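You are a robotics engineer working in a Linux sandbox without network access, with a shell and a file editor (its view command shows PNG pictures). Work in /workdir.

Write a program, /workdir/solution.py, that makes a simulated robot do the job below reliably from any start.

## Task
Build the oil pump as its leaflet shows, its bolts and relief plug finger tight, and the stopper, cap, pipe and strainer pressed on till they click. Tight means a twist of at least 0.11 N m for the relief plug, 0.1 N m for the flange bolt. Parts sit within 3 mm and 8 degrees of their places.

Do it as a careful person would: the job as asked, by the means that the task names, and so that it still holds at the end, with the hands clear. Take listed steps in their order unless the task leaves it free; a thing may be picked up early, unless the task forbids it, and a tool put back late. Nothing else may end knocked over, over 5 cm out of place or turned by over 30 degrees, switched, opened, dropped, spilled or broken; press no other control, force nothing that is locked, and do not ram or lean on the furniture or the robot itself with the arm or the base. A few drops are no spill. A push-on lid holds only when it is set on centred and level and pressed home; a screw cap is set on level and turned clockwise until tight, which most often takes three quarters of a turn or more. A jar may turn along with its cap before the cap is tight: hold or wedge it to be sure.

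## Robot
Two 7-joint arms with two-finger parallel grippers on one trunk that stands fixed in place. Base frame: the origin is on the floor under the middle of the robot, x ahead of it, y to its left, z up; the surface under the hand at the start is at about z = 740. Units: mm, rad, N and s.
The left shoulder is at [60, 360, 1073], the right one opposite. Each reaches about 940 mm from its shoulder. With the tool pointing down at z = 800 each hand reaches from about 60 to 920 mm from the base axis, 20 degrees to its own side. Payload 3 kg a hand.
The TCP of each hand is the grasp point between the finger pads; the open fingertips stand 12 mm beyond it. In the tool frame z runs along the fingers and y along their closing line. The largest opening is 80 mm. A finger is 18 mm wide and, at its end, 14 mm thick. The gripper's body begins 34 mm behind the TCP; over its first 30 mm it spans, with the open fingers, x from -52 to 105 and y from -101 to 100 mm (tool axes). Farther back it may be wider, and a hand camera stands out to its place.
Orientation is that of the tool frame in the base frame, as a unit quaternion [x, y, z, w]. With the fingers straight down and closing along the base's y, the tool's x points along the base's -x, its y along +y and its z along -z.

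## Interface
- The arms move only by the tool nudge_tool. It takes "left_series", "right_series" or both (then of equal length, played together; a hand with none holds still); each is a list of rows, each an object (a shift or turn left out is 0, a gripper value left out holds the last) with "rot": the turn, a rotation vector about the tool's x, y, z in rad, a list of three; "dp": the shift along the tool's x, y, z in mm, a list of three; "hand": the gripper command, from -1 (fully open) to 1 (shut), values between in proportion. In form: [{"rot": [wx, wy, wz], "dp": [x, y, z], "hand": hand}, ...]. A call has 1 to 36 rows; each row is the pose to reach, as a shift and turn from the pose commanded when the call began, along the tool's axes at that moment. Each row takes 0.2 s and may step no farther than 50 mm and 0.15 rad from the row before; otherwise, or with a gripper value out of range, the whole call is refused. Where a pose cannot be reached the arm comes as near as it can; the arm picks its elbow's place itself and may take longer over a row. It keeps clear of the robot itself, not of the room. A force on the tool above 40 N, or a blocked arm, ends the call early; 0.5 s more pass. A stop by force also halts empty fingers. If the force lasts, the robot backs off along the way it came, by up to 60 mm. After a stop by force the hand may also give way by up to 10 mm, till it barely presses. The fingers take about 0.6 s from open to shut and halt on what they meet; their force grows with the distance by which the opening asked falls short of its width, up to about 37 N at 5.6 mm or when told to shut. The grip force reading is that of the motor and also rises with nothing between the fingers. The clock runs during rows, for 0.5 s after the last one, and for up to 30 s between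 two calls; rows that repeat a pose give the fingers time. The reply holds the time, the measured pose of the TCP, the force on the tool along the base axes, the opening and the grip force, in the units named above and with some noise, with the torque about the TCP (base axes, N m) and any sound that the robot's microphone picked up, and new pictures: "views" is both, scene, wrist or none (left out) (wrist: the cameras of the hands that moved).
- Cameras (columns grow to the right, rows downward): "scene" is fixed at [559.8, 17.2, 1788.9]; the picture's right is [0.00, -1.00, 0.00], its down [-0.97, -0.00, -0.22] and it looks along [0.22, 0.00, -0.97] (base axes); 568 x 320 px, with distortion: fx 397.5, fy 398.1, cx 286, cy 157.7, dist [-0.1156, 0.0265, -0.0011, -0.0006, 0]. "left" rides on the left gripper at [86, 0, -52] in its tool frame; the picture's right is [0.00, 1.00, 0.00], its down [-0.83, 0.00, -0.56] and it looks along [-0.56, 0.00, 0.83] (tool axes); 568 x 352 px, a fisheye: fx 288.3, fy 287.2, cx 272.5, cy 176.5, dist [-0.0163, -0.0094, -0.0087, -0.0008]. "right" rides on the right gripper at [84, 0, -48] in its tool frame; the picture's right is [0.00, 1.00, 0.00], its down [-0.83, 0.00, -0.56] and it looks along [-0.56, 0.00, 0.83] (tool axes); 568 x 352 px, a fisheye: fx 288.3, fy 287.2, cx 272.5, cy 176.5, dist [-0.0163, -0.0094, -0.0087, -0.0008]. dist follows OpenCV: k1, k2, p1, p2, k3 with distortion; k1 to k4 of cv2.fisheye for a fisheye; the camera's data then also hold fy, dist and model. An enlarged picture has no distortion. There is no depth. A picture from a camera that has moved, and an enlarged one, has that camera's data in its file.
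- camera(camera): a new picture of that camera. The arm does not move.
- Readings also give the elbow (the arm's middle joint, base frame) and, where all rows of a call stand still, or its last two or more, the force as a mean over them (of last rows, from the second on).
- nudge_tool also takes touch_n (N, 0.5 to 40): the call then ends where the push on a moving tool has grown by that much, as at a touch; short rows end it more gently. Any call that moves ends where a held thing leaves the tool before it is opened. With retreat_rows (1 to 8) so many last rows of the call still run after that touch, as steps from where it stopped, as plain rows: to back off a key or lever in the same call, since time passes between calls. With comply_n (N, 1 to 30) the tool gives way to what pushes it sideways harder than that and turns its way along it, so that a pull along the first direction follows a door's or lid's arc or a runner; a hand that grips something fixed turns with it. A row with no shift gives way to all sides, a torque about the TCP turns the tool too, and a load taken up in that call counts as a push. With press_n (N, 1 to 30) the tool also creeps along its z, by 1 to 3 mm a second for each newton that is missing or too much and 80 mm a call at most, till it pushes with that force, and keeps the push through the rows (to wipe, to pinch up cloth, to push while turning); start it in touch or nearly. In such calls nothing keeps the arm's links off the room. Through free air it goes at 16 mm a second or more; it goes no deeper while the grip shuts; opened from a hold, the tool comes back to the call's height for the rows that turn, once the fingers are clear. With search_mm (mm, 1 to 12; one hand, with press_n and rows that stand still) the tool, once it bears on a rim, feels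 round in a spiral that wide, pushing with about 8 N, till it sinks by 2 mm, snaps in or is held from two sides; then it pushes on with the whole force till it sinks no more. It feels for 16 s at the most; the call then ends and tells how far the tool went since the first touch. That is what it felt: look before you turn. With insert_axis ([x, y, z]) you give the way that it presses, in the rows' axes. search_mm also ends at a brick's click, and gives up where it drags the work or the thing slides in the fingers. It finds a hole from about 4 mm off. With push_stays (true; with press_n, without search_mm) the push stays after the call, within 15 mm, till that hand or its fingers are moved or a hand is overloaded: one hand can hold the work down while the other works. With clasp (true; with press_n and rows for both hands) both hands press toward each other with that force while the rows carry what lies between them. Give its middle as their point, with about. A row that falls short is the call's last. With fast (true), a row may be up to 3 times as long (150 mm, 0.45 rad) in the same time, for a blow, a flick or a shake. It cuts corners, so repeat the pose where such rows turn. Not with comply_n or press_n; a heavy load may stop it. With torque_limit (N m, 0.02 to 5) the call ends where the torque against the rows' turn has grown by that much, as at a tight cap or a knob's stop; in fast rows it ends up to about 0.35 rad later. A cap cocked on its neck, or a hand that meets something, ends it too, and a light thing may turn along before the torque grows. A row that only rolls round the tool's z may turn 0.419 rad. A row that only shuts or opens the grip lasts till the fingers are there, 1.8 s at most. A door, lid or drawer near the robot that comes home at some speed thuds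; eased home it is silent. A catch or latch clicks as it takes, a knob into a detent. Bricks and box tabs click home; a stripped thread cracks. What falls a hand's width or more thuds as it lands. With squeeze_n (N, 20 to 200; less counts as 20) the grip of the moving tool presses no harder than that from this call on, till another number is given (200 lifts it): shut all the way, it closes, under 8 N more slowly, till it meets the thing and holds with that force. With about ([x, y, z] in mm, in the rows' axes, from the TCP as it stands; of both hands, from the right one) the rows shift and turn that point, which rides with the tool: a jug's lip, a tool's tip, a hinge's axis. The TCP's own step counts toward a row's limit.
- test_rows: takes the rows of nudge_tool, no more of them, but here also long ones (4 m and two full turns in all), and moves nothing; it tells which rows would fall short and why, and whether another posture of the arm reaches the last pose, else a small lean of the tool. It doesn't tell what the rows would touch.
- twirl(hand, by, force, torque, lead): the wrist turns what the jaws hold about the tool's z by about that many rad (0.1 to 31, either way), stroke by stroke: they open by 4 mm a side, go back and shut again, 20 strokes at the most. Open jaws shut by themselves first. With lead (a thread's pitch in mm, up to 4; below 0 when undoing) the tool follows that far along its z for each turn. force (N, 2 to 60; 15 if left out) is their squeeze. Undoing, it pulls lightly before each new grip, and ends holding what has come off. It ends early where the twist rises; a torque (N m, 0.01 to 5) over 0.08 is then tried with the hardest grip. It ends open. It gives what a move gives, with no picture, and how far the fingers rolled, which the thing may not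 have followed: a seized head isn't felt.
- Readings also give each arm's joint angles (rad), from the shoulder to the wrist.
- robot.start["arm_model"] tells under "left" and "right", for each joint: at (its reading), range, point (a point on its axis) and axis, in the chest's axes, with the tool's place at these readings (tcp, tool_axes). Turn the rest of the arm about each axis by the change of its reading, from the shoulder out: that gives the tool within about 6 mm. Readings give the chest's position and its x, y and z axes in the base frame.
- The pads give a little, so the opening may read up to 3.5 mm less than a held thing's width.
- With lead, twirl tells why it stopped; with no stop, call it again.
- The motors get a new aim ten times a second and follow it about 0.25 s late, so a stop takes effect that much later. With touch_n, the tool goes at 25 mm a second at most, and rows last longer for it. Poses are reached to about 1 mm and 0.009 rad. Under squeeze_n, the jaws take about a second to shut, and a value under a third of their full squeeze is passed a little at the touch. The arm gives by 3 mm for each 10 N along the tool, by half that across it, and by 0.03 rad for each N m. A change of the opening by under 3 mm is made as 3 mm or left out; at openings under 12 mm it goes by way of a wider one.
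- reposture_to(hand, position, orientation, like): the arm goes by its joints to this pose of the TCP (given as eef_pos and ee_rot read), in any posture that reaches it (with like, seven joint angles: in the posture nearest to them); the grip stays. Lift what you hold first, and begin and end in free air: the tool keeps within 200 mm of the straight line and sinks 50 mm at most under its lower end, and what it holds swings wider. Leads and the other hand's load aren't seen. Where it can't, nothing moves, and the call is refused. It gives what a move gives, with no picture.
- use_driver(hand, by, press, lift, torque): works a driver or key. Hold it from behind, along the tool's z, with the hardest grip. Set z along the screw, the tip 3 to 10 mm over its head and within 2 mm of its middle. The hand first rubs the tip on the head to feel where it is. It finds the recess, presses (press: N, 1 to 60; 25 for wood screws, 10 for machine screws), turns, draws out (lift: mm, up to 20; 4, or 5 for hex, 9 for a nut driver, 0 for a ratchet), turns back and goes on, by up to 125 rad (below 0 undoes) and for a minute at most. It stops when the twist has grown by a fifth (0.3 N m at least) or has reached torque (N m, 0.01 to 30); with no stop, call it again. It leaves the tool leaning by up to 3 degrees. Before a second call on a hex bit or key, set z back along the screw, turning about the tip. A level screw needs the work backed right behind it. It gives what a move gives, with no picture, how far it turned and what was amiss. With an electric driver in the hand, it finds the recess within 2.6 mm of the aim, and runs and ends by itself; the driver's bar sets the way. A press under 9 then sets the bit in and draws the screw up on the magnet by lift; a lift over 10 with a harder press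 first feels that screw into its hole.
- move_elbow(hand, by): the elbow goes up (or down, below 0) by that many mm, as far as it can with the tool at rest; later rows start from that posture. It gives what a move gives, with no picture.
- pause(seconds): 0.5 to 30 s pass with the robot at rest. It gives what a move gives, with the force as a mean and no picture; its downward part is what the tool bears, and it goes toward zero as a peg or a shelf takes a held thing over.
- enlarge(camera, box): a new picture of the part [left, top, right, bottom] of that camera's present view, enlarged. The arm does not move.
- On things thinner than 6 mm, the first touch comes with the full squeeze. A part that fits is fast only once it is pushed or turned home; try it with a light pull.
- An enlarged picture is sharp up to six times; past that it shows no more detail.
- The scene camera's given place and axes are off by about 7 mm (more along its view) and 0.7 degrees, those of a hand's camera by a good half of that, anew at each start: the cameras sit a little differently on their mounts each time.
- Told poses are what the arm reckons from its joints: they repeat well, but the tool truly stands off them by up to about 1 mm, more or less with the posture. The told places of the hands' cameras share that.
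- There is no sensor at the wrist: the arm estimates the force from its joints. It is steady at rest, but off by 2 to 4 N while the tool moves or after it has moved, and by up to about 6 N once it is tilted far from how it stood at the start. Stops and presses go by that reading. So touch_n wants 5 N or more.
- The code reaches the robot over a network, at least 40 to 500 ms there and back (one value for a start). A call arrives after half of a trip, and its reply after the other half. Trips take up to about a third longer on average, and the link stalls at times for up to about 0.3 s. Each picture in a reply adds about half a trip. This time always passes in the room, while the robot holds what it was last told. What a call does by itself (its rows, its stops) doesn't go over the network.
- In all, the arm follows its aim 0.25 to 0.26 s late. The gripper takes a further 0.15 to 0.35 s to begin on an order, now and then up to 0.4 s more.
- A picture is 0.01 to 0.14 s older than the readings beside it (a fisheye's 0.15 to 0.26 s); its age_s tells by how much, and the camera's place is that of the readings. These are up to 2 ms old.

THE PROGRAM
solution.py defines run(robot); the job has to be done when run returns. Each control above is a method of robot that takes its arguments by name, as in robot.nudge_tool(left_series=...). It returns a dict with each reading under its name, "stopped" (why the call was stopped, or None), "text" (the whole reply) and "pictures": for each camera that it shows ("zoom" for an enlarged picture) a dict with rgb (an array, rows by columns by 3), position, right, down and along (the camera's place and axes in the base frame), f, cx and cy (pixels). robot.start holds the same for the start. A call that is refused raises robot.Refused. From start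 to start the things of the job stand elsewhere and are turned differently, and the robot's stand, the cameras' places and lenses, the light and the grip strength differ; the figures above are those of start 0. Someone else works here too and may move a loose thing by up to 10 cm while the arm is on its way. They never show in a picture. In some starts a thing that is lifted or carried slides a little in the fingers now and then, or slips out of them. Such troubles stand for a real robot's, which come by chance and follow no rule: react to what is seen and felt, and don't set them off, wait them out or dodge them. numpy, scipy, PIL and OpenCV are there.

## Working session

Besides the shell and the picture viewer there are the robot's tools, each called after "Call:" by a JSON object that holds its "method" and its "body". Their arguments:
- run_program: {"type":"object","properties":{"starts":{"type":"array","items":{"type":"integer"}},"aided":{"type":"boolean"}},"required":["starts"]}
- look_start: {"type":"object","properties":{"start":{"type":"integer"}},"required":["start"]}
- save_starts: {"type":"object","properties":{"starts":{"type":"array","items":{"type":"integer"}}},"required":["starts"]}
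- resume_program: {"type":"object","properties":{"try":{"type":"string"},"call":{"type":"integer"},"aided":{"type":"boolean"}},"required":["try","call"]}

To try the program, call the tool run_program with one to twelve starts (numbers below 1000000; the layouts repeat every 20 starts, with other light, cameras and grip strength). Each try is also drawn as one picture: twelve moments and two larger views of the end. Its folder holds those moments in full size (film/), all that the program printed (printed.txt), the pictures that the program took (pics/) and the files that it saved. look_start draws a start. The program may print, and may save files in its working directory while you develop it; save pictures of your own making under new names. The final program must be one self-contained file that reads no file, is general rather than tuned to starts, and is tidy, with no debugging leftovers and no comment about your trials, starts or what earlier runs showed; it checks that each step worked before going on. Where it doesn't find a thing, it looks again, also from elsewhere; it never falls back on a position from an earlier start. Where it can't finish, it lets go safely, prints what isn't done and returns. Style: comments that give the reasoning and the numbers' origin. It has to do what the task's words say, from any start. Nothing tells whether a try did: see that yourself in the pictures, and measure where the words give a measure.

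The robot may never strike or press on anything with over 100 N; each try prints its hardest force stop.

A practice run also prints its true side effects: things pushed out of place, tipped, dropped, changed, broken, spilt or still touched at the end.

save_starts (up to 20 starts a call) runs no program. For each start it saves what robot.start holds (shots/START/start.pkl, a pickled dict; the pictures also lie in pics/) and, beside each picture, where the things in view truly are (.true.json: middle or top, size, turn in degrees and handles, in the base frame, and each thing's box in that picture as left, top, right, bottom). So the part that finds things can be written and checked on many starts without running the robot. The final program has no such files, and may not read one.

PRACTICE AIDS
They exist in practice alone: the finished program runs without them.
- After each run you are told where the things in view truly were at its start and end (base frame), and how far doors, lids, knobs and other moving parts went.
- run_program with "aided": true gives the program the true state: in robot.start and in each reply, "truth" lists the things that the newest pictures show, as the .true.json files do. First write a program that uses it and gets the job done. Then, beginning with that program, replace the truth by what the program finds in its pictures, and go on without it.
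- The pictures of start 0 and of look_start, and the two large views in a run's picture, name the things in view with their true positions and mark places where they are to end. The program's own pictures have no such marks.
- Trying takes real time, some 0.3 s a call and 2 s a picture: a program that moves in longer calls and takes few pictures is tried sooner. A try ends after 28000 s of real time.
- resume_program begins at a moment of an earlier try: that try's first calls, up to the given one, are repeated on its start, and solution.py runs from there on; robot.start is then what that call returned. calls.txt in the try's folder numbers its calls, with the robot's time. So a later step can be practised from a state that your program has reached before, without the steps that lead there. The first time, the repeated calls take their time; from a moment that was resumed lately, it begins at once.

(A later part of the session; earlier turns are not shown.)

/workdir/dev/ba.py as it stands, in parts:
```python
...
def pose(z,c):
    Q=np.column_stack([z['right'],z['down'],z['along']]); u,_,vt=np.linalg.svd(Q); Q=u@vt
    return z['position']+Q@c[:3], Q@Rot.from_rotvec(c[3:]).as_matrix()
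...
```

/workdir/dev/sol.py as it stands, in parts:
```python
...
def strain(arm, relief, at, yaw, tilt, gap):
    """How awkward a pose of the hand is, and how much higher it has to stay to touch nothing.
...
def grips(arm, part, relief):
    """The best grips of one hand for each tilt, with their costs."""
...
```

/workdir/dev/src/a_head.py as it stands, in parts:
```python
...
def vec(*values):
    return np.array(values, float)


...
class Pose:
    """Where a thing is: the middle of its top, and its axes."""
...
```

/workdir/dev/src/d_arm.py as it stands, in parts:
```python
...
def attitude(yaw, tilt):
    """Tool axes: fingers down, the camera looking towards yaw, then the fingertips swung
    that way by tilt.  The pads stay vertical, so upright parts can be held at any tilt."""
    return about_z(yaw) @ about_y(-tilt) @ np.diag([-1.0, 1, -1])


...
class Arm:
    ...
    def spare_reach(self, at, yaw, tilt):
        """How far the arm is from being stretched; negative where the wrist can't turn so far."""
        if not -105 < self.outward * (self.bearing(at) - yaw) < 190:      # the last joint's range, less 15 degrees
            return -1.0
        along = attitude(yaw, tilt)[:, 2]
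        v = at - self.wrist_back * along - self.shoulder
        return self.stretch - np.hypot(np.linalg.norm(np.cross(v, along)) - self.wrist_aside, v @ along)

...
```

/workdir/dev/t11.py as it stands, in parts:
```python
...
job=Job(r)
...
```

```bash
cd /workdir && cat dev/src/f_kit.py dev/src/g_bench.py
```

```text
# ------------------------------------------------------------------ the kit

@dataclass(eq=False)
class Part:
    """Levels are those of the part's top, in the pump's frame."""
    name: str
    shape: object
    floor: float            # the level of what it stands in or on in the kit
    height: float           # how much of it shows there
    width: float            # between the pads
    bite: float             # how far the fingertips go below its top
    seat: tuple             # where its top belongs
    rest: float             # the level to which it goes in without force
    sure: float             # the level under which it is guided and may be let go
    joint: str = "loose"    # or "tight", "snap", "thread"
    pitch: float = 0.0
    pose: Pose = None       # where it was last seen
    entered: bool = False

    @property
    def hidden(self):
        return self.shape in (PLUNGER, SPRING)

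    def middle(self, pose):
        return pose.of((0, 0, -self.shape.length / 2))

    def depth(self, pose):
        """How far below its top its edges can be counted on to show."""
        return self.height if pose.lean < 30 else np.inf


def kit():
    """The parts in the leaflet's order.  The short gear goes before the long one, whose shaft would be in the way."""
    return [
        Part("short gear", SHORT_GEAR, TRAY, 42, 12, 17, (0, -GEAR_OFFSET, 20), 20, 26),
        Part("long gear", LONG_GEAR, TRAY, 82, 12, 22, (0, GEAR_OFFSET, 60), 60, 66),
        *[Part(f"dowel {k}", DOWEL, TRAY, 15, 8, 8, (*hole, 11.5), 15, 20.5, "tight")
          for k, hole in enumerate(DOWEL_HOLES, 1)],
        Part("relief plunger", PLUNGER, TRAY, 16, 14, 8, (*TOWER, -10), 31, 38.5),
        Part("relief spring", SPRING, TRAY, 17, 12, 8, (*TOWER, 13), 31, 39.5),
        Part("relief plug", PLUG, TRAY, 14, 19, 9.5, (*TOWER, 34.5), 40.5, 41.5, "thread", 1.5),
        Part("gasket", GASKET, RAILS, 2, 38, 5, (0, 0, 2.2), 7, 8.5),
        Part("cover", COVER, MAT, 26, 60, 11, (0, 0, 28), 28, 31),
        *[Part(f"flange bolt {k}", BOLT, TRAY, 25, 13, 7.5, (*hole, 25), 32.7, 40, "thread", 1.25)
          for k, hole in enumerate(BOLT_HOLES, 1)],
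        Part("stopper", STOPPER, TRAY, 12, 18, 9, (*OUTLET, 32), 33, 35.5, "snap"),
        Part("collar", COLLAR, MAT, 10, 22, 8, (0, GEAR_OFFSET, 38.5), 38.5, 55),
        Part("sprocket", SPROCKET, MAT, 11, 43, 9, (0, GEAR_OFFSET, 49.4), 49.4, 56),
        Part("cap", CAP, MAT, 14, 20, 11, (0, GEAR_OFFSET, 64.2), 65.2, 70, "snap"),
        Part("pipe", PIPE, TRAY, 61, 15.4, 20, (*INLET, 78.2), 79.1, 82, "snap"),
        Part("strainer", STRAINER, MAT, 23, 45, 11, (*INLET, 90.7), 91.6, 95, "snap"),
    ]


# ------------------------------------------------------------------ room to move

@lru_cache(maxsize=None)
def hand_points(gap):
    """A lattice that fills the hand at this opening, in tool axes."""
    g = gap / 2
    boxes = [
        ((-9, g, -8), (9, g + 14, 12)),                 # finger
        ((-10.5, g + 4, -20), (10.5, g + 21, -8)),      # its crank
        ((-10.5, g + 10, -34), (10.5, g + 26, -20)),
        ((-18, 0, -70), (18, 101, -34)),                # body
        ((-52, 0, -80), (-18, 18, -44)),                # box on its back
        ((62, 0, -70), (115, 17, -34)),                 # camera
        ((-55, 0, -190), (55, 55, -100)),               # wrist
    ]
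    spacings = (4, 5, 5, 7, 7, 7, 18)                   # no obstacle is thinner than a dowel
    half = np.vstack([list(product(*(np.linspace(a, b, int(np.ceil((b - a) / spacing)) + 1) for a, b in zip(*box))))
                      for box, spacing in zip(boxes, spacings)])
    return np.vstack([half, half * (1, -1, 1)])


def block(x, y, z):
    return np.array(list(product(x, y, [z])), float)


class Relief:
    """The height of everything on the table, in cells of a mm.  Things are given as clouds of points."""
    corner = vec(-330, -600)

    def __init__(self, floor, things):
        heights = np.full((600, 1200), floor, np.float32)
        slices = [(level, p[p[:, 2] > level - 0.3, :2]) for p in things for level in np.unique(np.round(2 * p[:, 2])) / 2]
        for level, points in sorted(slices, key=lambda s: s[0]):
            if level > floor:
                cells = np.int32(np.round(points - self.corner))[:, ::-1]
                cv2.fillConvexPoly(heights, cv2.convexHull(np.ascontiguousarray(cells)), float(level))
        self.widened = {0: heights}

    def under(self, points, margin=0):
        """The greatest height within margin of each point."""
        if margin not in self.widened:
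            disc = cv2.getStructuringElement(cv2.MORPH_ELLIPSE, (2 * margin + 1,) * 2)
            self.widened[margin] = cv2.dilate(self.widened[0], disc)
        cells = np.clip(np.round(points[..., :2] - self.corner), 0, (599, 1199)).astype(int)
        return self.widened[margin][cells[..., 0], cells[..., 1]]

    def rise(self, points, margin):
        """By how much the points have to go up to be clear; negative if they are."""
        return np.max(self.under(points, margin) - points[..., 2])


def strain(arm, relief, at, yaw, tilt, gap):
    """How awkward a pose of the hand is, and how much higher it has to stay to touch nothing.
    The weights put room beside the hand first, then a clear view, spare reach and an upright tool."""
    spare = arm.spare_reach(at, yaw, tilt)
    if spare < 12:
        return np.inf, 0.0
    tool = Pose(at, attitude(yaw, tilt))
    hand = tool.of(hand_points(gap))
    shy = max(0.0, relief.rise(hand, 1) + 0.8)
    crowding = sum(np.clip(relief.rise(hand, margin) - shy, 0, 4) for margin in (3, 6, 10))
    blind = relief.rise(tool.of(np.linspace((14, 0, 0), arm.mount.at, 25)), 3) > shy
    return 2.5 * crowding + 12 * blind - 0.4 * min(spare, 35) + 0.5 * abs(tilt) + 0.04 * abs(yaw - arm.bearing(at)), shy


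# ------------------------------------------------------------------ finding things

def resting(shape, middle, floor, lean, towards, spin):
    """The pose of a shape that rests on a level floor with its middle over a point."""
    pose = Pose(np.zeros(3), about_z(towards) @ about_y(lean) @ about_z(spin))
    return pose.shifted(vec(*(middle[:2] - pose.of((0, 0, -shape.length / 2))[:2]), floor - pose.of(shape.skin)[:, 2].min()))


def spins(shape):
    """Turns about its axis that show a shape to within 2.5 mm."""
    return np.arange(0, shape.period, min(shape.period / 4, np.degrees(2.5 / shape.radius))) if shape.period else [0]


def likeness(views, part, pose, free, **options):
    """Fits the part to the views and rates the result by both its edges and its colour."""
    share, pose = fit(views, part.shape, pose, free, part.depth(pose), **options)
    colour = np.mean([tint(view, part.shape, pose, part.depth(pose)) for view in views])
    return share * min(1, colour / 0.4), pose


class Bench:
    """What stands where, and how the hands get round it."""

    def __init__(self, robot):
        self.arms = Arm(robot, "left"), Arm(robot, "right")
        self.parts = kit()
        self.fixtures = [BODY.skin, TOWER_SHAPE.skin + (*TOWER, TOWER_TOP), block((-7, 7), (-90, -55), -8),
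                         block((-65, 65), (-121, 78), BASE)]
        # The leaflet leans back behind the mat; a ramp at its steepest keeps the hands off it.
        self.fixtures += [block((x, 300), (-600, 600), 3 * (x - 150)) for x in range(140, 240, 8)]

    def relief(self, floor=MAT, without=None):
        return Relief(floor, self.fixtures + [p.pose.of(p.shape.skin) for p in self.parts if p.pose and p is not without])

    def travel(self, arm, at, yaw, tilt, gap=None, load=None, via=()):
        """Takes the hand to at, over whatever is in the way.  A load (points in tool axes) goes as low
        as it safely can, so that it wouldn't fall far, and stops 8 mm over what lies beneath at."""
        for other in self.arms:
            if other is not arm:
                other.park()
        empty = load is None
        body = np.vstack([hand_points(int(max(arm.gap, gap or 0)) + 2)] + ([] if empty else [load]))
        corners = np.array([arm.at[:2], *via, at[:2]])
        run = np.r_[0, np.cumsum(np.linalg.norm(np.diff(corners, axis=0), axis=1))]
        count = int(max(run[-1] / 24, np.hypot(yaw - arm.yaw, tilt - arm.tilt) / 8)) + 2
        way = np.linspace((0, 0, 0, arm.yaw, arm.tilt), (0, 0, 0, yaw, tilt), count)
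        way[:, :2] = np.column_stack([np.interp(np.linspace(0, run[-1], count), run, c) for c in corners.T])
        relief = self.relief(floor=MAT + 22)        # a part that has been moved unseen is no higher than this
        need = np.array([relief.rise(Pose(p[:3], attitude(*p[3:])).of(body), 10) + (14 if empty else 8) for p in way])
        last = at[2] if empty else need[-1]
        need = maximum_filter1d(need, 3)
        need[0] = max(need[0], arm.at[2])
        if empty:
            need = np.maximum(need, np.linspace(arm.at[2], last, count))
        way[:, 2] = np.minimum(np.maximum.accumulate(need), np.maximum.accumulate(need[::-1])[::-1])
        goal = np.r_[at[:2], last, yaw, tilt]
        # The first and last stations are given twice, or the arm would cut those corners.
        stopped = arm.follow([way[0], *way, way[-1], goal], gap, step=40 if empty else 30)
        if not empty and arm.gap < 2:
            return
        if stopped or np.linalg.norm(arm.at - goal[:3]) > 6:
            raise Trouble(f"the {arm.side} hand didn't get to {np.round(goal[:3])}: {stopped or 'out of reach'}")

    def overlook(self, arm, spot, yaw):
        """Pictures of a square of 300 mm round spot: the whole view, then nine enlarged tiles, each with its middle."""
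        middles = [vec(*spot[:2], -25) + about_z(yaw) @ (dx, dy, 0) for dx in (-95, 0, 95) for dy in (-100, 0, 100)]
        self.travel(arm, middles[4] - 55 * heading(yaw) + 175 * UP, yaw, 0, gap=80)
        return [(arm.look(), middles[4])] + [(arm.zoom(middle, 78), middle) for middle in middles]

    def sightings(self, part, tiles, poses, count):
        """The best places for the part in the tiles that no other part has, as (likeness, pose, eye).
        poses gives the poses to try at a tile's middle."""
        shape, found = part.shape, []
        for view, middle in tiles[:1] if shape.radius > 30 else tiles[1:]:
            tried = poses(middle)
            places = scan(view, shape, tried, 150 if shape.radius > 30 else 52, part.depth(tried[0]), 2 + count // 4)
            found += [(score, pose, view) for score, pose in places if not self.taken(part, pose)]
        rated = []
        for _, pose, view in sorted(found, key=lambda f: -f[0])[:count]:
            free = (0, 1, 3, 4, 5) if pose.lean > 10 else (0, 1, 5) if shape.period else (0, 1)
            rated.append((*likeness([view], part, pose, free), view.camera.at))
        return rated

    def taken(self, part, pose):
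        """Whether another part is known to stand at this place."""
        middle = part.middle(pose)
        return any(apart(middle, p.middle(p.pose)) < min(p.shape.radius, 45) + 3 and abs(pose.at[2] - p.pose.at[2]) < 45
                   and not (p.entered and middle[2] > p.pose.at[2] - 12) for p in self.parts if p.pose and p is not part)

    def survey(self):
        """Calibrates both hands on the pump body and finds the parts on either side of it."""
        left, right = self.arms
        right.park()
        calibrate(left, find_body(left))
        left.park()
        calibrate(right, left.frame)
        right.park()
        sides = [self.overlook(arm, vec(-20, 275 * np.sign(arm.shoulder[1])), 0) for arm in self.arms[::-1]]
        found = []
        for part in {p.shape: p for p in self.parts}.values():
            def standing(middle):
                return [Pose(vec(*middle[:2], part.floor + part.height), about_z(spin)) for spin in spins(part.shape)]
            alike = sum(p.shape is part.shape for p in self.parts)
            found += [(*seen, part.shape) for tiles in sides for seen in self.sightings(part, tiles, standing, alike + 5)]
        # The clearest sightings choose first: each gear looks fairly like the other one, too.
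        for share, pose, _, shape in sorted(found, key=lambda f: -f[0]):
            part = next((p for p in self.parts if p.shape is shape and not p.pose), None)
            if part and share > 0.3 and not self.taken(part, pose):
                part.pose = pose
                DEBUG("found", part.name, share, pose.at, pose.yaw)
        holes = np.array([p.pose.at for p in self.parts if p.pose and p.floor == TRAY])
        if len(holes):      # the tray has a rim of 33 mm round its holes
            self.fixtures.append(block(*zip(holes.min(0)[:2] - 33, holes.max(0)[:2] + 33), TRAY))

    def close_views(self, target, half, count):
        """Enlarged pictures of a point from as many clear directions, at least 70 degrees apart, by one hand."""
        relief, options = self.relief(), []
        for arm, yaw, tilt in product(self.arms, range(-210, 211, 15), (0, 15)):
            tool = Pose(target + UP * (20 + half) - 15 * heading(yaw), attitude(yaw, tilt))
            if arm.spare_reach(tool.at, yaw, tilt) > 20:
                lift = max(0, relief.rise(tool.of(hand_points(80)), 10) + 14)
                sight = np.linspace(target, tool.of(arm.mount.at) + UP * lift, 40)[3:]
                cost = 0.3 * (lift + tilt) + 0.05 * abs(yaw - arm.bearing(target)) + 3 * max(0, relief.rise(sight, 3))
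                options.append((cost + 0.05 * apart(arm.at, target), arm, tool.at + UP * lift, yaw, tilt))
        views = []
        for _ in range(count):
            if not options:
                raise Trouble(f"no hand reaches {np.round(target)}")
            _, arm, at, yaw, tilt = min(options, key=lambda option: option[0])
            self.travel(arm, at, yaw, tilt, gap=80)
            views.append(arm.zoom(target, half))
            options = [o for o in options if o[1] is arm and abs(wrap(o[3] - yaw)) > 70]
        return views

    def examine(self, part, rough, eye):
        """Takes a close look from two sides at what was glimpsed from eye.  Gives its likeness and its pose."""
        shape, middle = part.shape, part.middle(rough)
        views = self.close_views(middle, max(shape.radius, shape.length / 2) + 20, 2)
        ends = [rough]
        if rough.lean > 60:     # which end is which is hard to tell from afar
            ends.append(Pose(2 * middle - rough.at, about_z(180) @ rough.axes))
        sight = (eye - middle) / (eye - middle)[2]
        turns = vec(0, 0.5) * shape.period if rough.lean > 10 and shape.period else [0]
        guesses = [Pose(end.at + dz * sight, end.axes @ about_z(turn))
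                   for end in ends for dz in range(-12, 13, 3) for turn in turns]
        share, pose = best(likeness(views, part, g, range(6), reaches=(3, 2, 1.2, 0.7, 0.4)) for g in guesses)
        if pose.lean < 3:
            share, pose = likeness(views, part, Pose(pose.at, about_z(pose.yaw)), (0, 1, 2, 5))
        return share, pose

    def find(self, part, near):
        """Looks for a part that isn't where it was: round near first, then all over the bench, from two sides."""
        shape = part.shape
        grid = sorted((vec(-20, y, 0) for y in (-330, -110, 110, 330)), key=lambda spot: apart(spot, near))
        towards_pump = np.degrees(np.arctan2(-near[1], max(-near[0], 0)))
        looks = [(near, towards_pump), (near, 0.0)] + [(spot, yaw) for spot in grid for yaw in (0, -80 * np.sign(spot[1]))]
        on_pump = 14 if any(p.shape is COVER and p.entered for p in self.parts) else 0
        for spot, yaw in looks:
            arm = min(self.arms, key=lambda a: apart(a.shoulder, spot))
            spot = spot - heading(arm.bearing(spot)) * max(0, apart(arm.shoulder, spot) - 770)
            tiles, seen = self.overlook(arm, spot, yaw), []
            for leans in ([0], shape.leans(), [30, 60] * bool(shape.leans())):
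                def poses(middle):
                    floors = [MAT + 6] + [on_pump] * bool(apart(middle, UP) < 110)
                    turns = [(towards, (shape.period or 0) * 0.75) for towards in range(0, 360, 12)]
                    return [resting(shape, middle, floor, lean, *turn) for floor in floors for lean in leans
                            for turn in (turns if lean else [(0, spin) for spin in spins(shape)])]
                seen += self.sightings(part, tiles, poses, 8) if leans else []
            for glimpse, rough, eye in sorted(seen, key=lambda s: -s[0])[:3]:
                if glimpse > 0.22:
                    share, pose = self.examine(part, rough, eye)
                    DEBUG("  examined", glimpse, rough.at, rough.lean, share, pose.at, pose.lean, pose.leans_to, TRUTH(self.arms[0], part, pose))
                    if share > 0.45 and not self.taken(part, pose):
                        part.pose = pose
                        return
        raise Trouble(f"the {part.name} is nowhere to be seen")
```

```bash
cd /workdir && cat dev/src/h_job.py
```

```text
# ------------------------------------------------------------------ planning a grip

@dataclass
class Grip:
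    arm: Arm
    at: np.ndarray
    yaw: float
    tilt: float
    width: float
    pinch: np.ndarray       # the point of the part that comes midway between the pads
    depth: float            # how far the fingertips reach under it
    seats: bool             # whether the part can be set in from this grip

    def held(self, pose):
        return pose.seen_from(Pose(self.at, attitude(self.yaw, self.tilt)))


def pinches(part):
    """Ways to pinch the part as it is: (point, depth, width, yaws, whether it can be set in from there)."""
    pose, shape = part.pose, part.shape
    if shape is GASKET:
        # Its lobes leave no room beside the shafts: take it across its waist, from cusp (13.3) to edge (51.4).
        return [(pose.of((x, 0, 0)), part.bite, part.width, pose.yaw + np.arange(-270, 271, 180), pose.lean < 3)
                for x in (-32.35, 32.35)]
    if pose.lean < 10 or shape is COVER:
        facets = {COVER: 180, PLUG: 60, BOLT: 60}.get(shape, 10)
        return [(pose.at, part.bite, part.width, pose.yaw + np.arange(-360, 361, facets), pose.lean < 10)]
    # A slanting finger spans 15 mm along the part: it has to miss flanges and teeth, and be near a long part's middle.
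    down = {PLUG: -3, BOLT: -3, SHORT_GEAR: 4, LONG_GEAR: 30, PIPE: 25, STRAINER: 3}.get(shape, 0)
    yaws = pose.leans_to + np.arange(-360, 361, 180)
    ways = [(pose.of((0, 0, -down)), 7, part.width, yaws, True),
            (pose.of((0, 0, 1 - shape.length)), 7, 2 * shape.profile[-2, 0], yaws, False)]
    if pose.lean > 70 and shape.length < 70:        # by its ends, when it lies along a wall
        ways.append((part.middle(pose), 7, shape.length, yaws + 90, False))
    return ways


def grips(arm, part, relief):
    """The best grips of one hand for each tilt, with their costs."""
    tilts = (0, 4, 8, 12, 15, 18, 22) if part.pose.lean < 10 else (-50, -45, -35, -25, -12, 0, 12)
    found = []
    for (point, depth, width, yaws, seats), tilt, aside in product(pinches(part), tilts, (0, -6, 6)):
        options = []
        for yaw in yaws:
            at = point + aside * heading(yaw) + UP * (finger_drop(tilt) - depth)
            cost, shy = strain(arm, relief, at, yaw, tilt, int(width) + 8)
            if np.isfinite(cost) and depth - shy > min(2.5, part.shape.length / 2):
                grip = Grip(arm, at + UP * shy, yaw, tilt, width, point, depth - shy, seats)
                options.append((cost + 4 * shy + 5 * abs(aside), grip))
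        found += sorted(options, key=lambda option: option[0])[:3 if aside == 0 else 1]
    return found


def seatings(part, grip, relief, phase):
    """The ways to hold the part upright at its seat from this grip, as (cost, top, yaw, tilt).
    phase is the yaw that the part needs there."""
    held, period = grip.held(part.pose), part.shape.period
    tilt = np.degrees(np.arctan2(-held.axes[0, 2], -held.axes[2, 2]))
    if not grip.seats or not -25 < tilt < 46:
        return
    keyed = part.joint != "thread" and period
    yaws = np.arange(-360, 361, period if keyed else 10) + keyed_turn(held, tilt, phase) * bool(keyed)
    top = vec(*part.seat[:2], part.rest)
    for yaw in yaws:
        cost, shy = strain(grip.arm, relief, top - attitude(yaw, tilt) @ held.at, yaw, tilt, int(grip.width) + 6)
        if part.rest + shy <= part.sure:
            yield cost + 2 * shy + 0.03 * abs(yaw - grip.yaw), top + UP * shy, yaw, tilt


def keyed_turn(held, tilt, phase):
    return phase - Pose(held.at, attitude(0, tilt) @ held.axes).yaw


def layings(part, grip, relief):
    """The ways to lay the part on the free mat before the pump, as (cost, top, yaw, tilt).  A lying part is
    turned with its top towards the robot, where the hand has room to slant down to it."""
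    held, pose = grip.held(part.pose), part.pose
    for spot, turns in product([vec(-125, y, 0) for y in (-40, 10, 60, 110)], (-360, 0, 360)):
        turn = turns + (wrap(grip.arm.bearing(spot) - 150 * grip.arm.outward - pose.leans_to) if pose.lean > 10 else 0)
        laid = resting(part.shape, spot, MAT + 0.5, 0, 0, 0)
        laid = Pose(np.zeros(3), about_z(turn) @ pose.axes)
        laid = laid.shifted(vec(*(spot - part.middle(laid))[:2], MAT + 0.5 - laid.of(part.shape.skin)[:, 2].min()))
        if relief.rise(laid.of(part.shape.skin), 10) < 0:
            yaw = grip.yaw + turn
            cost, shy = strain(grip.arm, relief, laid.at - attitude(yaw, grip.tilt) @ held.at, yaw, grip.tilt,
                               int(grip.width) + 8)
            yield cost + 4 * shy + 0.03 * abs(turn), laid.at + UP * shy, yaw, grip.tilt


# ------------------------------------------------------------------ the job

class Job(Bench):
    def __init__(self, robot):
        super().__init__(robot)
        self.holding = None     # the part in a hand, with its grip and its pose in the tool's axes

    def plan(self, part):
        """The best grip and the way to set the part in from it or, failing that, to lay it down more handily."""
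        relief = self.relief(without=part)
        picks = sorted((g for arm in self.arms for g in grips(arm, part, relief)), key=lambda g: g[0])
        # The gears mesh when they are turned from the leaflet's phase by opposite angles.
        phase = -self.parts[0].pose.yaw if part.shape is LONG_GEAR else 0.0
        for seating in (True, False):
            options = [(cost + more, grip, seating, goal) for cost, grip in picks for more, *goal in
                       (seatings(part, grip, relief, phase) if seating else layings(part, grip, relief))]
            cost, *choice = min(options, key=lambda option: option[0], default=[np.inf])
            if np.isfinite(cost):
                DEBUG(part.name, "plan", cost, choice[0].arm.side, choice[0].yaw, choice[0].tilt, choice[0].at - choice[0].pinch, choice[0].depth, choice[0].width, seating, *choice[2])
                return choice
        raise Trouble(f"the {part.name} lies where no hand can take it")

    def take(self, part, grip):
        """Measures the part from afar and from just above it, then picks it up."""
        arm, shape, planned = grip.arm, part.shape, part.pose
        depth, free = part.depth(planned), (0, 1, 5) if shape.period or planned.lean > 10 else (0, 1)

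        def glance(pose):
            lying = planned.lean > 30
            view = arm.zoom(part.middle(pose) if lying else pose.at - 5 * UP, max(shape.radius, lying * shape.length / 2) + 18)
            share, pose = best(fit([view], shape, pose.shifted(d * heading(grip.yaw)), free, depth) for d in (-3, 0, 3))
            DEBUG("  glance", share, pose.at - planned.at)
            if share < 0.3:
                raise Lost(f"the {part.name} has been moved", planned.at)
            return view, pose

        def aim(pose):
            turn = Rotation.from_matrix(pose.axes @ planned.axes.T).as_rotvec(degrees=True)[2]
            return vec(*pose.at[:2], planned.at[2]) + about_z(turn) @ (grip.at - planned.at), grip.yaw + turn

        self.travel(arm, grip.at + 80 * UP, grip.yaw, grip.tilt, gap=min(80, grip.width + 32))
        far, seen = glance(planned)
        at, yaw = aim(seen)
        arm.go(at + UP * (grip.depth + 6 + (planned.lean > 10) * shape.radius), yaw, grip.tilt, gap=grip.width + 9, step=25)
        near, _ = glance(seen)
        share, both = fit([far, near], shape, seen, (2, *free), depth)
        seen = both if abs(both.at[2] - seen.at[2]) < 1.6 else seen
        at, yaw = aim(seen)
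        DEBUG("  both", share, both.at - planned.at, yaw - grip.yaw, TRUTH(arm, part, seen))
        self.lower(arm, at, yaw, grip.tilt)
        if arm.at[2] > at[2] + grip.depth - 1:
            arm.go(at + 50 * UP, step=15)
            raise Lost(f"the fingers met something at the {part.name}", planned.at)
        arm.trim(vec(*at[:2], max(at[2], arm.at[2] - 1)), yaw, grip.tilt, 0.8)
        arm.grip(0, squeeze_n=20 if shape in (GASKET, SPRING) else 200)       # those two would buckle
        held = seen.seen_from(arm.tool)
        held.at[1] -= arm.tool.local(seen.of(planned.local(grip.pinch)))[1]     # the pads centre it
        grip.at, grip.yaw, part.pose, self.holding = arm.at, yaw, None, (part, grip, held)
        DEBUG("  grip", arm.at - at, arm.gap, arm.force)
        arm.move(arm.at + 20 * UP, step=10)
        self.check_grip()

    def lower(self, arm, at, yaw, tilt):
        """Goes down to at, or until something is touched.  The force reading jumps by several N in free
        air too, so a stop well short is tried again more firmly."""
        for touch in (8, 14):
            stopped = arm.move(at, yaw, tilt, step=4, touch_n=touch)
            DEBUG("  lower", touch, bool(stopped), arm.at - at, arm.force, arm.gap)
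            if not stopped or arm.at[2] < at[2] + 1.5 or arm.gap < 2:
                return

    def check_grip(self):
        part, grip, _ = self.holding
        if grip.arm.gap < max(grip.width - 5, 2):       # the pads give by up to 3.5 mm
            self.holding = None
            raise Lost(f"the {part.name} slipped out of the fingers", grip.arm.at)

    def carry(self, top, yaw, tilt):
        """Brings the held part over a place.  It goes round the front of the pump rather than across it."""
        part, grip, held = self.holding
        arm, start = grip.arm, grip.arm.at
        across = start[1] * top[1] < 0 and abs(start[1]) > 100 and abs(top[1]) > 30
        via = [(-95, 80 * np.sign(start[1])), (-95, top[1])] if across else []
        at = top - attitude(yaw, tilt) @ held.at
        self.travel(arm, at, yaw, tilt, load=held.of(part.shape.skin), via=via)
        self.check_grip()
        arm.trim(vec(*at[:2], arm.at[2]), yaw, tilt)
        self.check_grip()

    def let_go(self):
        part, grip, held = self.holding
        arm = grip.arm
        pose, self.holding = arm.tool.carry(held), None
        arm.grip(grip.width + 7)
        arm.move(arm.at + UP * (pose.of(part.shape.skin)[:, 2].max() - arm.at[2] + finger_drop(arm.tilt) + 14), step=12)
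        return pose

    def put_down(self, top, yaw, tilt):
        """Sets the held part down anywhere but in its seat.  Gives where."""
        _, grip, held = self.holding
        self.carry(top, yaw, tilt)
        self.lower(grip.arm, top - attitude(yaw, tilt) @ held.at, yaw, tilt)
        return self.let_go().at

    def put_back(self):
        _, grip, held = self.holding
        return self.put_down(Pose(grip.at, attitude(grip.yaw, grip.tilt)).of(held.at), grip.yaw, grip.tilt)

    def allow_for_slide(self):
        """A part may have slid down between the pads on the way: a picture tells by how much."""
        part, grip, held = self.holding
        shape, pose = part.shape, grip.arm.tool.carry(held)
        view = grip.arm.zoom(pose.at - UP * min(shape.length, 50) / 2, max(shape.radius, min(shape.length, 50) / 2) + 14)
        share, seen = best(fit([view], shape, pose.shifted(-dz * UP), (2,)) for dz in (0, 2, 4, 6))
        DEBUG("  in hand", share, seen.at[2] - pose.at[2], grip.arm.gap, TRUTH(grip.arm, part, pose))
        if share > 0.35 and seen.at[2] < pose.at[2] - 1.2:
            held.at = grip.arm.tool.local(seen.at)

    def set_in(self, top, yaw, tilt):
        """Lowers the held part into or onto its seat.  Gives whether it has gone far enough to be let go."""
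        part, grip, held = self.holding
        arm = grip.arm

        def level():
            return arm.tool.of(held.at)[2]

        for _ in range(2):
            self.carry(top, yaw, tilt)
            at = top - attitude(yaw, tilt) @ held.at - UP * (top[2] == part.rest)
            self.allow_for_slide()
            self.lower(arm, at, yaw, tilt)
            self.check_grip()
            if level() > part.sure and part.shape is not GASKET:
                # It stands on the rim: feel round for the hole.
                arm.send([{}] * 4, press_n=10, search_mm=3, insert_axis=(-UP @ arm.tool.axes).tolist())
                DEBUG("  searched", level(), (arm.at - at)[:2], arm.force, TAIL(arm))
                self.check_grip()
            if part.joint == "tight" and level() < part.sure:
                arm.push(22, down_to=at[2])
                arm.shift(UP * 0.3 * max(arm.force[2], 0))      # takes the load off: the arm gives 0.3 mm/N
            DEBUG("  set in", level(), (arm.at - at)[:2], arm.force, arm.gap)
            if level() < part.sure + 0.5:
                return True
            arm.move(arm.at + 12 * UP, step=6)
            self.check_grip()
        return False

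    def bring(self, part):
        """Takes a loose part and enters it in its seat."""
        grip, seating, (top, yaw, tilt) = self.plan(part)
        self.take(part, grip)
        arm, held = grip.arm, self.holding[2]
        if not seating:
            raise Lost(f"the {part.name} had to be laid down for a better grip", self.put_down(top, yaw, tilt))
        if not self.set_in(top, yaw, tilt):
            raise Lost(f"the {part.name} wouldn't go in and was put back", self.put_back())
        if part.shape is PLUG:      # it only stands in the mouth until its thread has caught
            place = arm.tool.of(held.at)
            arm.follow([np.r_[place - attitude(y, tilt) @ held.at, y, tilt] for y in yaw - np.arange(8, 49, 8)],
                       torque_limit=0.5)
        self.let_go()
        if not self.inspect(part, arm):
            raise Lost(f"the {part.name} isn't in its seat", vec(*part.seat))

    def inspect(self, part, arm=None):
        """Looks whether the part is in its seat, through that arm's camera as it stands, else from a better place."""
        seat = vec(*part.seat)
        part.pose = None
        if part.hidden:
            part.pose = Pose(seat) if self.shows_in_tower(part) else None
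        else:
            half = max(30, part.shape.radius + 12)
            part.pose = ((arm and self.gauge(part, arm.zoom(seat, half)))
                         or self.gauge(part, *self.close_views(seat + UP * (part.rest - seat[2]), half, 1)))
        part.entered = part.pose is not None
        return part.entered

    def gauge(self, part, view):
        """The pose of the part on its seat's axis, if the view shows it there and entered."""
        shape, depth = part.shape, min(part.height, part.seat[2])
        spin = (5,) if shape.period else ()
        tip = (3, 4) if shape is GASKET else ()
        guesses = [Pose(vec(*part.seat[:2], z), about_z(yaw)) for z in np.arange(part.seat[2], part.sure + 2, 2)
                   for yaw in (np.arange(0, shape.period, 15) if shape.period and shape.radius < 30 else [0])]
        share, pose = best(fit([view], shape, guess, (2, *spin, *tip), depth) for guess in guesses)
        closer, _ = fit([view], shape, pose, (0, 1, *spin), depth, reaches=(0.7, 0.4))
        DEBUG("  gauge", part.name, share, closer, pose.at[2], wrap(pose.yaw, shape.period or 360), pose.lean, TRUTH(self.arms[0], part, pose))
        highest = part.seat[2] + 1.8 if part.joint == "loose" else part.sure + 1
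        return pose if max(share, closer) > 0.35 and part.seat[2] - 2 < pose.at[2] < highest and pose.lean < 2 else None

    def shows_in_tower(self, part):
        """Looks straight down the tower's bore for the part's colour."""
        relief, seat = self.relief(), vec(*part.seat)
        options = [(strain(arm, relief, at, yaw, -15, 80)[0], arm, at, yaw)
                   for arm in self.arms for yaw in range(-180, 181, 20)
                   for at in [vec(*TOWER, 160) - attitude(yaw, -15) @ arm.mount.at]]
        _, arm, at, yaw = min(options, key=lambda option: option[0] + 0.1 * apart(option[1].at, seat))
        self.travel(arm, at, yaw, -15, gap=80)
        view = arm.zoom(seat, 16)
        share = colour_share(view.sample(view.pixels(seat + ring(5, 0)[None, :, :3])), part.shape.colour).mean()
        DEBUG("  in tower", part.name, share, view.sample(view.pixels(seat + ring(5, 0)[None, :, :3])).mean((0, 1)))
        return share > 0.25

    def press_home(self, part):
        """Presses on the part's top with the shut fingertips: in the grip it would slide from about 20 N on."""
        relief, seat = self.relief(without=part), vec(*part.seat)

        def pressing(yaw, tilt, top):       # a tilted fingertip touches with its edge
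            return top - attitude(yaw, tilt) @ (8.5 * (tilt > 0), 0, 12)

        options = [(cost + tilt + 50 * shy + 0.03 * abs(yaw - arm.yaw) + 0.03 * apart(arm.at, seat), arm, yaw, tilt)
                   for arm, yaw, tilt in product(self.arms, range(-180, 181, 10), range(0, 22, 3))
                   for cost, shy in [strain(arm, relief, pressing(yaw, tilt, seat + UP), yaw, tilt, 0)]]
        _, arm, yaw, tilt = min(options, key=lambda option: option[0])
        DEBUG("  press", arm.side, yaw, tilt, part.pose.at[2])
        arm.clicked = False
        for force in (32, 45):
            touch = pressing(yaw, tilt, part.pose.at)
            self.travel(arm, touch + 14 * UP, yaw, tilt, gap=0)
            arm.grip(0)
            arm.trim(touch + 1.5 * UP, yaw, tilt)
            arm.push(force, down_to=pressing(yaw, tilt, seat)[2] - 4)
            DEBUG("  pressed", arm.at - pressing(yaw, tilt, seat), arm.force, arm.clicked)
            arm.shift(32 * UP, 4)
            arm.grip(45)
            if not self.inspect(part, arm):
                raise Lost(f"the {part.name} isn't in its seat", seat)
            if arm.clicked if part.joint == "snap" else part.pose.at[2] < seat[2] + 0.8:
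                return
        if part.pose.at[2] > seat[2] + (0.5 if part.joint == "snap" else 2):
            raise Trouble(f"the {part.name} doesn't go home")

    def tighten(self, part):
        """Runs a plug or bolt down in strokes of the wrist.  It is tight when it has come down to its
        seat and its corners prise the fingers apart instead of following them."""
        seat, bite = vec(*part.seat), min(part.bite, 7)
        _, lean, arm = min(((lean + 0.01 * apart(arm.shoulder, seat), lean, arm)
                            for arm, lean in product(self.arms, range(0, 16))
                            if arm.spare_reach(seat - attitude(arm.bearing(seat), lean)[:, 2] * 12, arm.bearing(seat), lean) > 6),
                           key=lambda option: option[0])
        bearing = arm.bearing(seat)
        along = attitude(bearing, lean)[:, 2]
        bite -= lean / 8
        # The last joint has to stay between -180 and 90 degrees, or the elbow swings.
        latest = bearing + (90 if arm.outward > 0 else 180)

        def gripping(head):
            return head.at - UP * bite / 2 - along * (12 - bite / 2)

        self.travel(arm, gripping(part.pose) + 16 * UP, bearing, lean, gap=part.width + 6)
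        DEBUG("  tighten", arm.side, lean)
        prised, start = False, latest - 30
        for stroke in range(18):
            arm.roll(start)
            if not self.inspect(part, arm):
                raise Lost(f"the {part.name} isn't in its seat", seat)
            if prised:
                break
            start = latest - (latest - part.pose.yaw) % 60      # the pads have to meet two flats
            arm.roll(start)
            at = gripping(part.pose)
            arm.shift(at - arm.at, 2)
            if apart(arm.at, at) > 0.6:
                arm.shift(0.7 * (at - arm.at))
            arm.grip(0, squeeze_n=200)
            shut, miss = arm.gap, arm.at - at
            # 210 degrees would end with the pads on the corners of a head that doesn't turn.
            stopped = arm.roll(start - 210, sink=part.pitch * 210 / 360, torque_limit=0.3)
            prised = arm.gap > shut + 0.7
            DEBUG("  stroke", miss, shut, start - arm.yaw, arm.gap, arm.force, arm.reply[arm.side + "_torque"], arm.reply[arm.side + "_joint angles"][6], bool(stopped), TAIL(arm))
            arm.grip(part.width + 6)
            arm.shift(at + 16 * UP - arm.at, 2)
            start -= (start - arm.yaw) % 60 - 60 * ((start - arm.yaw) % 60 > 30)
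        arm.roll(bearing)
        if not prised or part.pose.at[2] > seat[2] + 1.2:
            raise Trouble(f"the {part.name} doesn't come down tight")

    def mount(self, part):
        """Puts one part in for good, fetching it anew whenever it goes astray."""
        near = None if part.pose else vec(*part.seat)
        for _ in range(8):
            try:
                if near is not None and not (apart(near, vec(*part.seat)) < 30 and self.inspect(part)):
                    part.pose = None
                    self.find(part, near)
                if not part.entered:
                    self.bring(part)
                if part.joint == "thread":
                    self.tighten(part)
                elif part.joint != "loose":
                    self.press_home(part)
                return
            except Lost as lost:
                print(f"{lost}; looking for it.")
                DEBUG("LOST", str(lost), lost.near)
                near = lost.near
        raise Trouble(f"the {part.name} keeps going astray")

    def clear_hands(self):
        """Puts back what is still held and takes both hands away."""
        for step in ([self.put_back] if self.holding else []) + [arm.park for arm in self.arms]:
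            try:
                step()
            except Trouble as trouble:
                print(f"While clearing the hands: {trouble}.")


def run(robot):
    job, done = Job(robot), 0
    try:
        job.survey()
        for part in job.parts:
            job.mount(part)
            done += 1
        print("The pump is built.")
    except (Trouble, robot.Refused) as trouble:
        print(f"Stopped: {trouble}.  Not done: {', '.join(part.name for part in job.parts[done:])}.")
    job.clear_hands()
```

```bash
cd /workdir && cat dev/dbg.py dev/t11.py dev/build.sh dev/r_all.py; nproc; free -g
```

```text
# ---- development only
import pickle, time, os, traceback
np.set_printoptions(precision=1, suppress=True, linewidth=200)
_out = open("out.txt", "w") if os.path.exists("solution.py") and os.getcwd() != "/workdir" else None
_calls = [0]; _t0 = time.time(); _spy = [None]
def DEBUG(*a):
    print(f"[{_calls[0]} {time.time()-_t0:.0f}s]", *[round(float(x), 2) if isinstance(x, (float, np.floating)) else x for x in a], file=_out, flush=True)
def TAIL(arm):
    t = arm.reply["text"].split("chest axes")[1].partition("\n")[2].strip()
    return re.sub(r"stops so far.*|; the commanded pose.*|\(\w+ hand\)", "", t).replace("\n", " ").strip()[:300]
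def TRUTH(arm, part, pose):
    w = part.name.replace("flange ", "").replace("relief ", "").split()[0]
    c = arm.frame.of(part.middle(pose))
    ts = [t for t in (_spy[0].truth() if _spy[0] else []) if w in t["name"] and not (w == "plug" and "plunger" in t["name"])]
    if not ts: return ""
    t = min(ts, key=lambda t: np.linalg.norm(t["centre"] - c))
    return f"T{np.array(t['centre']) - c} {t['tilt']} {t['yaw']}"
class Spy:
    def __init__(self, robot):
        self.r = robot; self.start = robot.start; self.Refused = robot.Refused; self.log = open("texts.txt", "w")
        self.last = None; _spy[0] = self
    def truth(self):
        t = self.last
        return (t.get("things", []) if isinstance(t, dict) else t) or []
    def __getattr__(self, name):
        def call(**k):
            r = getattr(self.r, name)(**k); _calls[0] += 1
            if name in ("camera", "enlarge"): self.last = r.get("truth", self.last)
            self.log.write(f"=== {_calls[0]} {name} { {a: (len(b) if a.endswith('series') else b) for a, b in k.items()} }\n{r['text']}\n"); self.log.flush()
            return r
        return call
def _enc(v): return ("Pose", v.at, v.axes) if isinstance(v, Pose) else v
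def _dec(v): return Pose(*v[1:]) if isinstance(v, tuple) and len(v) == 3 and isinstance(v[0], str) else v
def save_state(name, job):
    arms = [{k: _enc(v) for k, v in a.__dict__.items() if k not in ("robot", "reply")} for a in job.arms]
    pickle.dump((_calls[0], arms, [(_enc(p.pose), p.entered) for p in job.parts], job.fixtures), open(f"state_{name}.pkl", "wb"))
    DEBUG("state", name)
def load_state(robot, path):
    job = Job.__new__(Job); job.parts = kit(); job.holding = None; job.arms = []
    _calls[0], arms, parts, job.fixtures = pickle.load(open(path, "rb"))
    for d in arms:
        a = Arm.__new__(Arm); a.__dict__.update({k: _dec(v) for k, v in d.items()}); a.robot = robot; a.settled = False
        if robot: a.read(robot.start)
        job.arms.append(a)
    for p, (pose, entered) in zip(job.parts, parts): p.pose, p.entered = _dec(pose), entered
    return job
def dev_run(robot, resume=None, first=0, last=19, skip=(), hook=None):
    robot = Spy(robot); done = first
    job = load_state(robot, resume) if resume else Job(robot)
    try:
        if not resume:
            job.survey(); job.arms[0].settled = False; job.arms[0].settle(); save_state("0", job)
        if hook: hook(job)
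        for k, part in enumerate(job.parts):
            if first <= k < last and k not in skip:
                job.mount(part); done = k + 1
                job.arms[0].settled = False; job.arms[0].settle(); save_state(str(done), job)
        DEBUG("BUILT")
    except Exception as e:
        DEBUG("FAILED", traceback.format_exc()[-900:]); print("FAILED", job.parts[min(done, 18)].name, e)
    job.clear_hands()
import sys,pickle,time; sys.path.insert(0,'/workdir/dev')
from sol import *
class R: pass
r=R(); r.start=pickle.load(open('shots/0/start.pkl','rb'))
job=Job(r)
for a in job.arms: a.rebase(Pose(vec(780,50,802)))
H=[(835,318),(835,240),(775,344),(720,344),(775,240),(775,292),(775,395),(695,-168),(835,-168),(720,240),(720,292),(668,240),(668,292),(720,395),(850,-272),(780,-295),(850,-326),(835,395),(690,-295)]
for p,h in zip(job.parts,H): p.pose=Pose(vec(h[0]-780,h[1]-50,p.floor+p.height))
job.fixtures.append(block((-145,88),(157,378),TRAY))
if __name__=='__main__':
  for p in job.parts:
    job.plan(p); p.pose=Pose(vec(*p.seat)); p.entered=True
#!/bin/bash
# usage: build.sh [extra dev files]
cd /workdir; cat dev/src/*.py dev/dbg.py "$@" > solution.py; cat dev/src/*.py dev/dbg.py > dev/sol.py; python3 -c "import ast;ast.parse(open('solution.py').read())"
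def run(robot): dev_run(robot)
2
               total        used        free      shared  buff/cache   available
Mem:               3           0           3           0           0           3
Swap:              0           0           0
```

```bash
cd /workdir && dev/build.sh dev/r_all.py && cat > dev/t12.py <<'EOF'
import sys; sys.path.insert(0,'/workdir/dev')
from t11 import *
for p in job.parts[:7]: p.pose=Pose(vec(*p.seat)); p.entered=True
part=job.parts[7]
relief=job.relief(without=part)
for arm in job.arms:
    gs=grips(arm,part,relief)
    print(arm.side,len(gs))
    for c,g in sorted(gs,key=lambda g:g[0])[:8]:
        held=g.held(part.pose)
        print(round(c,1),g.yaw,g.tilt,g.at-g.pinch,g.depth,g.pinch-part.pose.at)
        tilt=g.tilt
        top=vec(0,0,part.rest)
        for yaw in (g.yaw-180,g.yaw,g.yaw+180):
            at=top-attitude(yaw,tilt)@held.at
            print('     ',yaw,strain(arm,relief,at,yaw,tilt,44), arm.spare_reach(at,yaw,tilt))
EOF
python3 dev/t12.py
```

```text
left 15
-2.7 -90.0 18 [0.  0.  9.2] 5.0 [-32.3   0.    0. ]
      -270.0 (inf, 0.0) -1.0
      -90.0 (np.float64(27.629595171916073), np.float64(40.242395165659346)) 72.87503919628932
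      90.0 (inf, 0.0) -1.0
-2.2 -90.0 15 [0.  0.  8.9] 5.0 [-32.3   0.    0. ]
      -270.0 (inf, 0.0) -1.0
      -90.0 (np.float64(26.129595171916073), np.float64(39.86971204187241)) 69.8232203529351
      90.0 (inf, 0.0) -1.0
-1.6 -90.0 12 [0.  0.  8.6] 5.0 [-32.3   0.    0. ]
      -270.0 (inf, 0.0) -1.0
      -90.0 (np.float64(24.629595171916073), np.float64(39.54891552155052)) 66.52218612253478
      90.0 (inf, 0.0) -1.0
-1.0 -90.0 22 [0.  0.  9.5] 5.0 [-32.3   0.    0. ]
      -270.0 (inf, 0.0) -1.0
      -90.0 (np.float64(25.496658992274284), np.float64(40.81823279878812)) 76.54689894303863
      90.0 (inf, 0.0) -1.0
-0.6 -90.0 8 [0.  0.  8.1] 5.0 [-32.3   0.    0. ]
      -270.0 (inf, 0.0) -1.0
      -90.0 (np.float64(22.629595171916073), np.float64(39.20339827660869)) 61.74419058957574
      90.0 (inf, 0.0) -1.0
26.3 -90.0 15 [0.  6.  8.9] 5.0 [-32.3   0.    0. ]
      -270.0 (inf, 0.0) -1.0
      -90.0 (np.float64(-3.8537343615835233), np.float64(58.8)) 71.91823519237732
      90.0 (inf, 0.0) -1.0
26.9 -90.0 12 [0.  6.  8.6] 5.0 [-32.3   0.    0. ]
      -270.0 (inf, 0.0) -1.0
      -90.0 (np.float64(-5.353734361583523), np.float64(58.8)) 68.68436047789965
      90.0 (inf, 0.0) -1.0
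27.0 -90.0 18 [0.  6.  9.2] 5.0 [-32.3   0.    0. ]
      -270.0 (inf, 0.0) -1.0
      -90.0 (np.float64(-0.853734361583502), np.float64(57.8)) 74.90398788051414
      90.0 (inf, 0.0) -1.0
right 31
-11.1 90.0 0 [0. 0. 7.] 5.0 [-32.3   0.    0. ]
      -90.0 (inf, 0.0) -1.0
      90.0 (inf, 0.0) 4.904602801445662
      270.0 (inf, 0.0) -1.0
-11.0 90.0 0 [0. 0. 7.] 5.0 [32.4  0.   0. ]
      -90.0 (inf, 0.0) -1.0
      90.0 (inf, 0.0) -51.18312407496626
      270.0 (inf, 0.0) -1.0
-9.1 90.0 4 [0.  0.  7.6] 5.0 [-32.3   0.    0. ]
      -90.0 (inf, 0.0) -1.0
      90.0 (inf, 0.0) 11.912817622589387
      270.0 (inf, 0.0) -1.0
-9.0 90.0 4 [0.  0.  7.6] 5.0 [32.4  0.   0. ]
      -90.0 (inf, 0.0) -1.0
      90.0 (inf, 0.0) -44.61684775157437
      270.0 (inf, 0.0) -1.0
-7.1 90.0 8 [0.  0.  8.1] 5.0 [-32.3   0.    0. ]
      -90.0 (inf, 0.0) -1.0
      90.0 (np.float64(4.221023274582842), np.float64(55.29488418271882)) 18.51187746305186
      270.0 (inf, 0.0) -1.0
-7.0 90.0 8 [0.  0.  8.1] 5.0 [32.4  0.   0. ]
      -90.0 (inf, 0.0) -1.0
      90.0 (inf, 0.0) -38.43106728910084
      270.0 (inf, 0.0) -1.0
-5.1 90.0 12 [0.  0.  8.6] 5.0 [-32.3   0.    0. ]
      -90.0 (inf, 0.0) -1.0
      90.0 (np.float64(5.611921489741448), np.float64(54.057589565280324)) 24.674486740549696
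      270.0 (inf, 0.0) -1.0
-5.0 90.0 12 [0.  0.  8.6] 5.0 [32.4  0.   0. ]
      -90.0 (inf, 0.0) -1.0
      90.0 (inf, 0.0) -32.65063416439045
      270.0 (inf, 0.0) -1.0
```

```bash
cd /workdir && ls dev dev/src_old runs | head -120; grep -n -i "gasket" runs/018_start21/solution.py | tail -20
```

```text
dev:
ba.py
base0.py
build.sh
cal5.pkl
dbg.py
geo.py
mont.py
pics.py
r_all.py
sol.py
src
src_old
t1.py
t10.py
t11.py
t12.py
t2.py
t3.py
t4.py
t5.py
t6.py
t7.py
t8.py
t9.py
tx.py
x_collect.py
x_data.py
x_lib.py
x_mech.py
x_run.py

dev/src_old:
a_head.py
b_shapes.py
c_vision.py
d_arm.py
e_calib.py

runs:
002_start0
003_start0
004_start0
005_start0
006_start15
007_start15
008_start0
009_start0
010_start2
011_start2
012_start2
013_start2
014_start2
015_start2
016_start21
016_start35
016_start47
017_start22
017_start23
017_start24
017_start25
018_start26
018_start27
018_start28
018_start29
018_start30
018_start31
018_start32
018_start33
018_start34
018_start36
019_start37
019_start38
019_start39
019_start40
019_start41
019_start42grep: runs/018_start21/solution.py: No such file or directory
```

```bash
cd /workdir && grep -n -i "gasket" dev/x_run.py dev/x_mech.py dev/x_lib.py | head -20; ls runs/018_start26; grep -n -i -A8 "gasket" runs/018_start26/out.txt | head -40
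```

```text
dev/x_run.py:5:    if n == "gasket": held, yaw, tilt = pick(arm, part, done, offset=vec(-32.35, 0, 0), fixed=(0, 90, 90, 12))
dev/x_run.py:8:    if n in ("gasket", "cover"): yaw += arm.pump.yaw
dev/x_run.py:11:    lower(arm, part, held, tcp, yaw, tilt, extra=-4.5 if n == "gasket" else 1.0, touch=8)
dev/x_mech.py:23:    Part("gasket", GASKET, "right", MAT, 10, 38, 5, (0, 0, 2), 60, (695, -168)),
dev/x_mech.py:109:    arm.grip(0, squeeze_n=20 if part.name in ("gasket", "spring") else 200)
dev/x_lib.py:23:    Part("gasket", GASKET, "right", MAT, 10, 38, 5, (0, 0, 2), 60, (695, -168)),
dev/x_lib.py:131:    arm.grip(0, squeeze_n=20 if part.name in ("gasket", "spring") else 200)
calls.txt
film
film.png
out.txt
pics
printed.txt
solution.py
state_bolt1.pkl
state_bolt2.pkl
state_bolt3.pkl
state_bolt4.pkl
state_calib.pkl
state_cap.pkl
state_collar.pkl
state_cover.pkl
state_dowel1.pkl
state_dowel2.pkl
state_gasket.pkl
state_long.pkl
state_pipe.pkl
state_plug.pkl
state_plunger.pkl
state_short.pkl
state_spring.pkl
state_sprocket.pkl
state_stopper.pkl
state_strainer.pkl
texts.txt
90:[224 570s] gasket plan 0 90 90 12
91-[230 578s]   seen [-0.12 -0.41  0.  ] 0.88 [-0.07 -0.03  0.  ] 0.88 [-0.2  -0.5   0.31] -0.03 0.89 ('true-', [0.1, 0.4, 0.7], 0, -90.0)
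92-[232 589s]   grip None [-0.65 -0.01 -0.11] 37.2 16.3 [-1.8  0.2  2.2]
93-[233 594s]   lifted None 37.2 [-0.6  0.8 -1.1] 
94-[235 597s]   in hand [ 0.87 -0.58  0.  ] 0.04 0.81 37.2 ('true-', [0.8, 1.0, 0.5], 0, -90.0)
95-[235 597s]   level 881.81 795.3 875.81
96-[241 616s]   in hand [-0.17 -0.24  0.  ] -0.35 0.64 37.2 ('true-', [0.3, 0.2, 0.1], 0, -90.0)
97-[242 631s]   lowered stopped in row 20 ~ the force on the tool chang top 11.34 off [0.6  0.09] [-2.4  0.2 -0.1] 37.0 
98-[244 636s]   left None [ 0.2  1.1 -0.8]
99:[246 638s]   height gasket -0.35 yaw 0.04 0.21 [([780.0, 50.0, 810.0], [802.0, 818.0], 7, -90.0)]
100:[246 638s] state gasket
101-[246 638s] cover plan 0 0 0 15
102-[253 649s]   seen [ 0.12 -0.38  0.  ] 0.73 [ 0.91 -0.46  0.  ] 0.63 [-0.1  -0.37  0.33] -0.04 0.76 ('true-', [-0.1, 0.4, 0.7], 0, -90.0)
103-[255 662s]   grip None [ 0.2  -0.03 -0.24] 59.5 26.7 [-1.7 -0.2  0.9]
104-[256 668s]   lifted None 59.5 [ 0.1  0.8 -5.2] 
105-[258 672s]   in hand [0.09 0.14 0.  ] -0.48 0.45 59.5 ('true-', [0.1, 0.5, 0.7], 0, -90.0)
106-[258 672s]   level 899.97 804.9 893.97
107-[264 689s]   in hand [0.98 0.17 0.  ] -0.29 0.45 59.5 ('true-', [-0.0, 0.6, 0.2], 1, -90.0)
108-[265 713s]   lowered stopped in row 20 ~ the force on the tool chang top 40.53 off [ 0.35 -0.11] [-0.9  1.3 -2.5] 59.5 
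```

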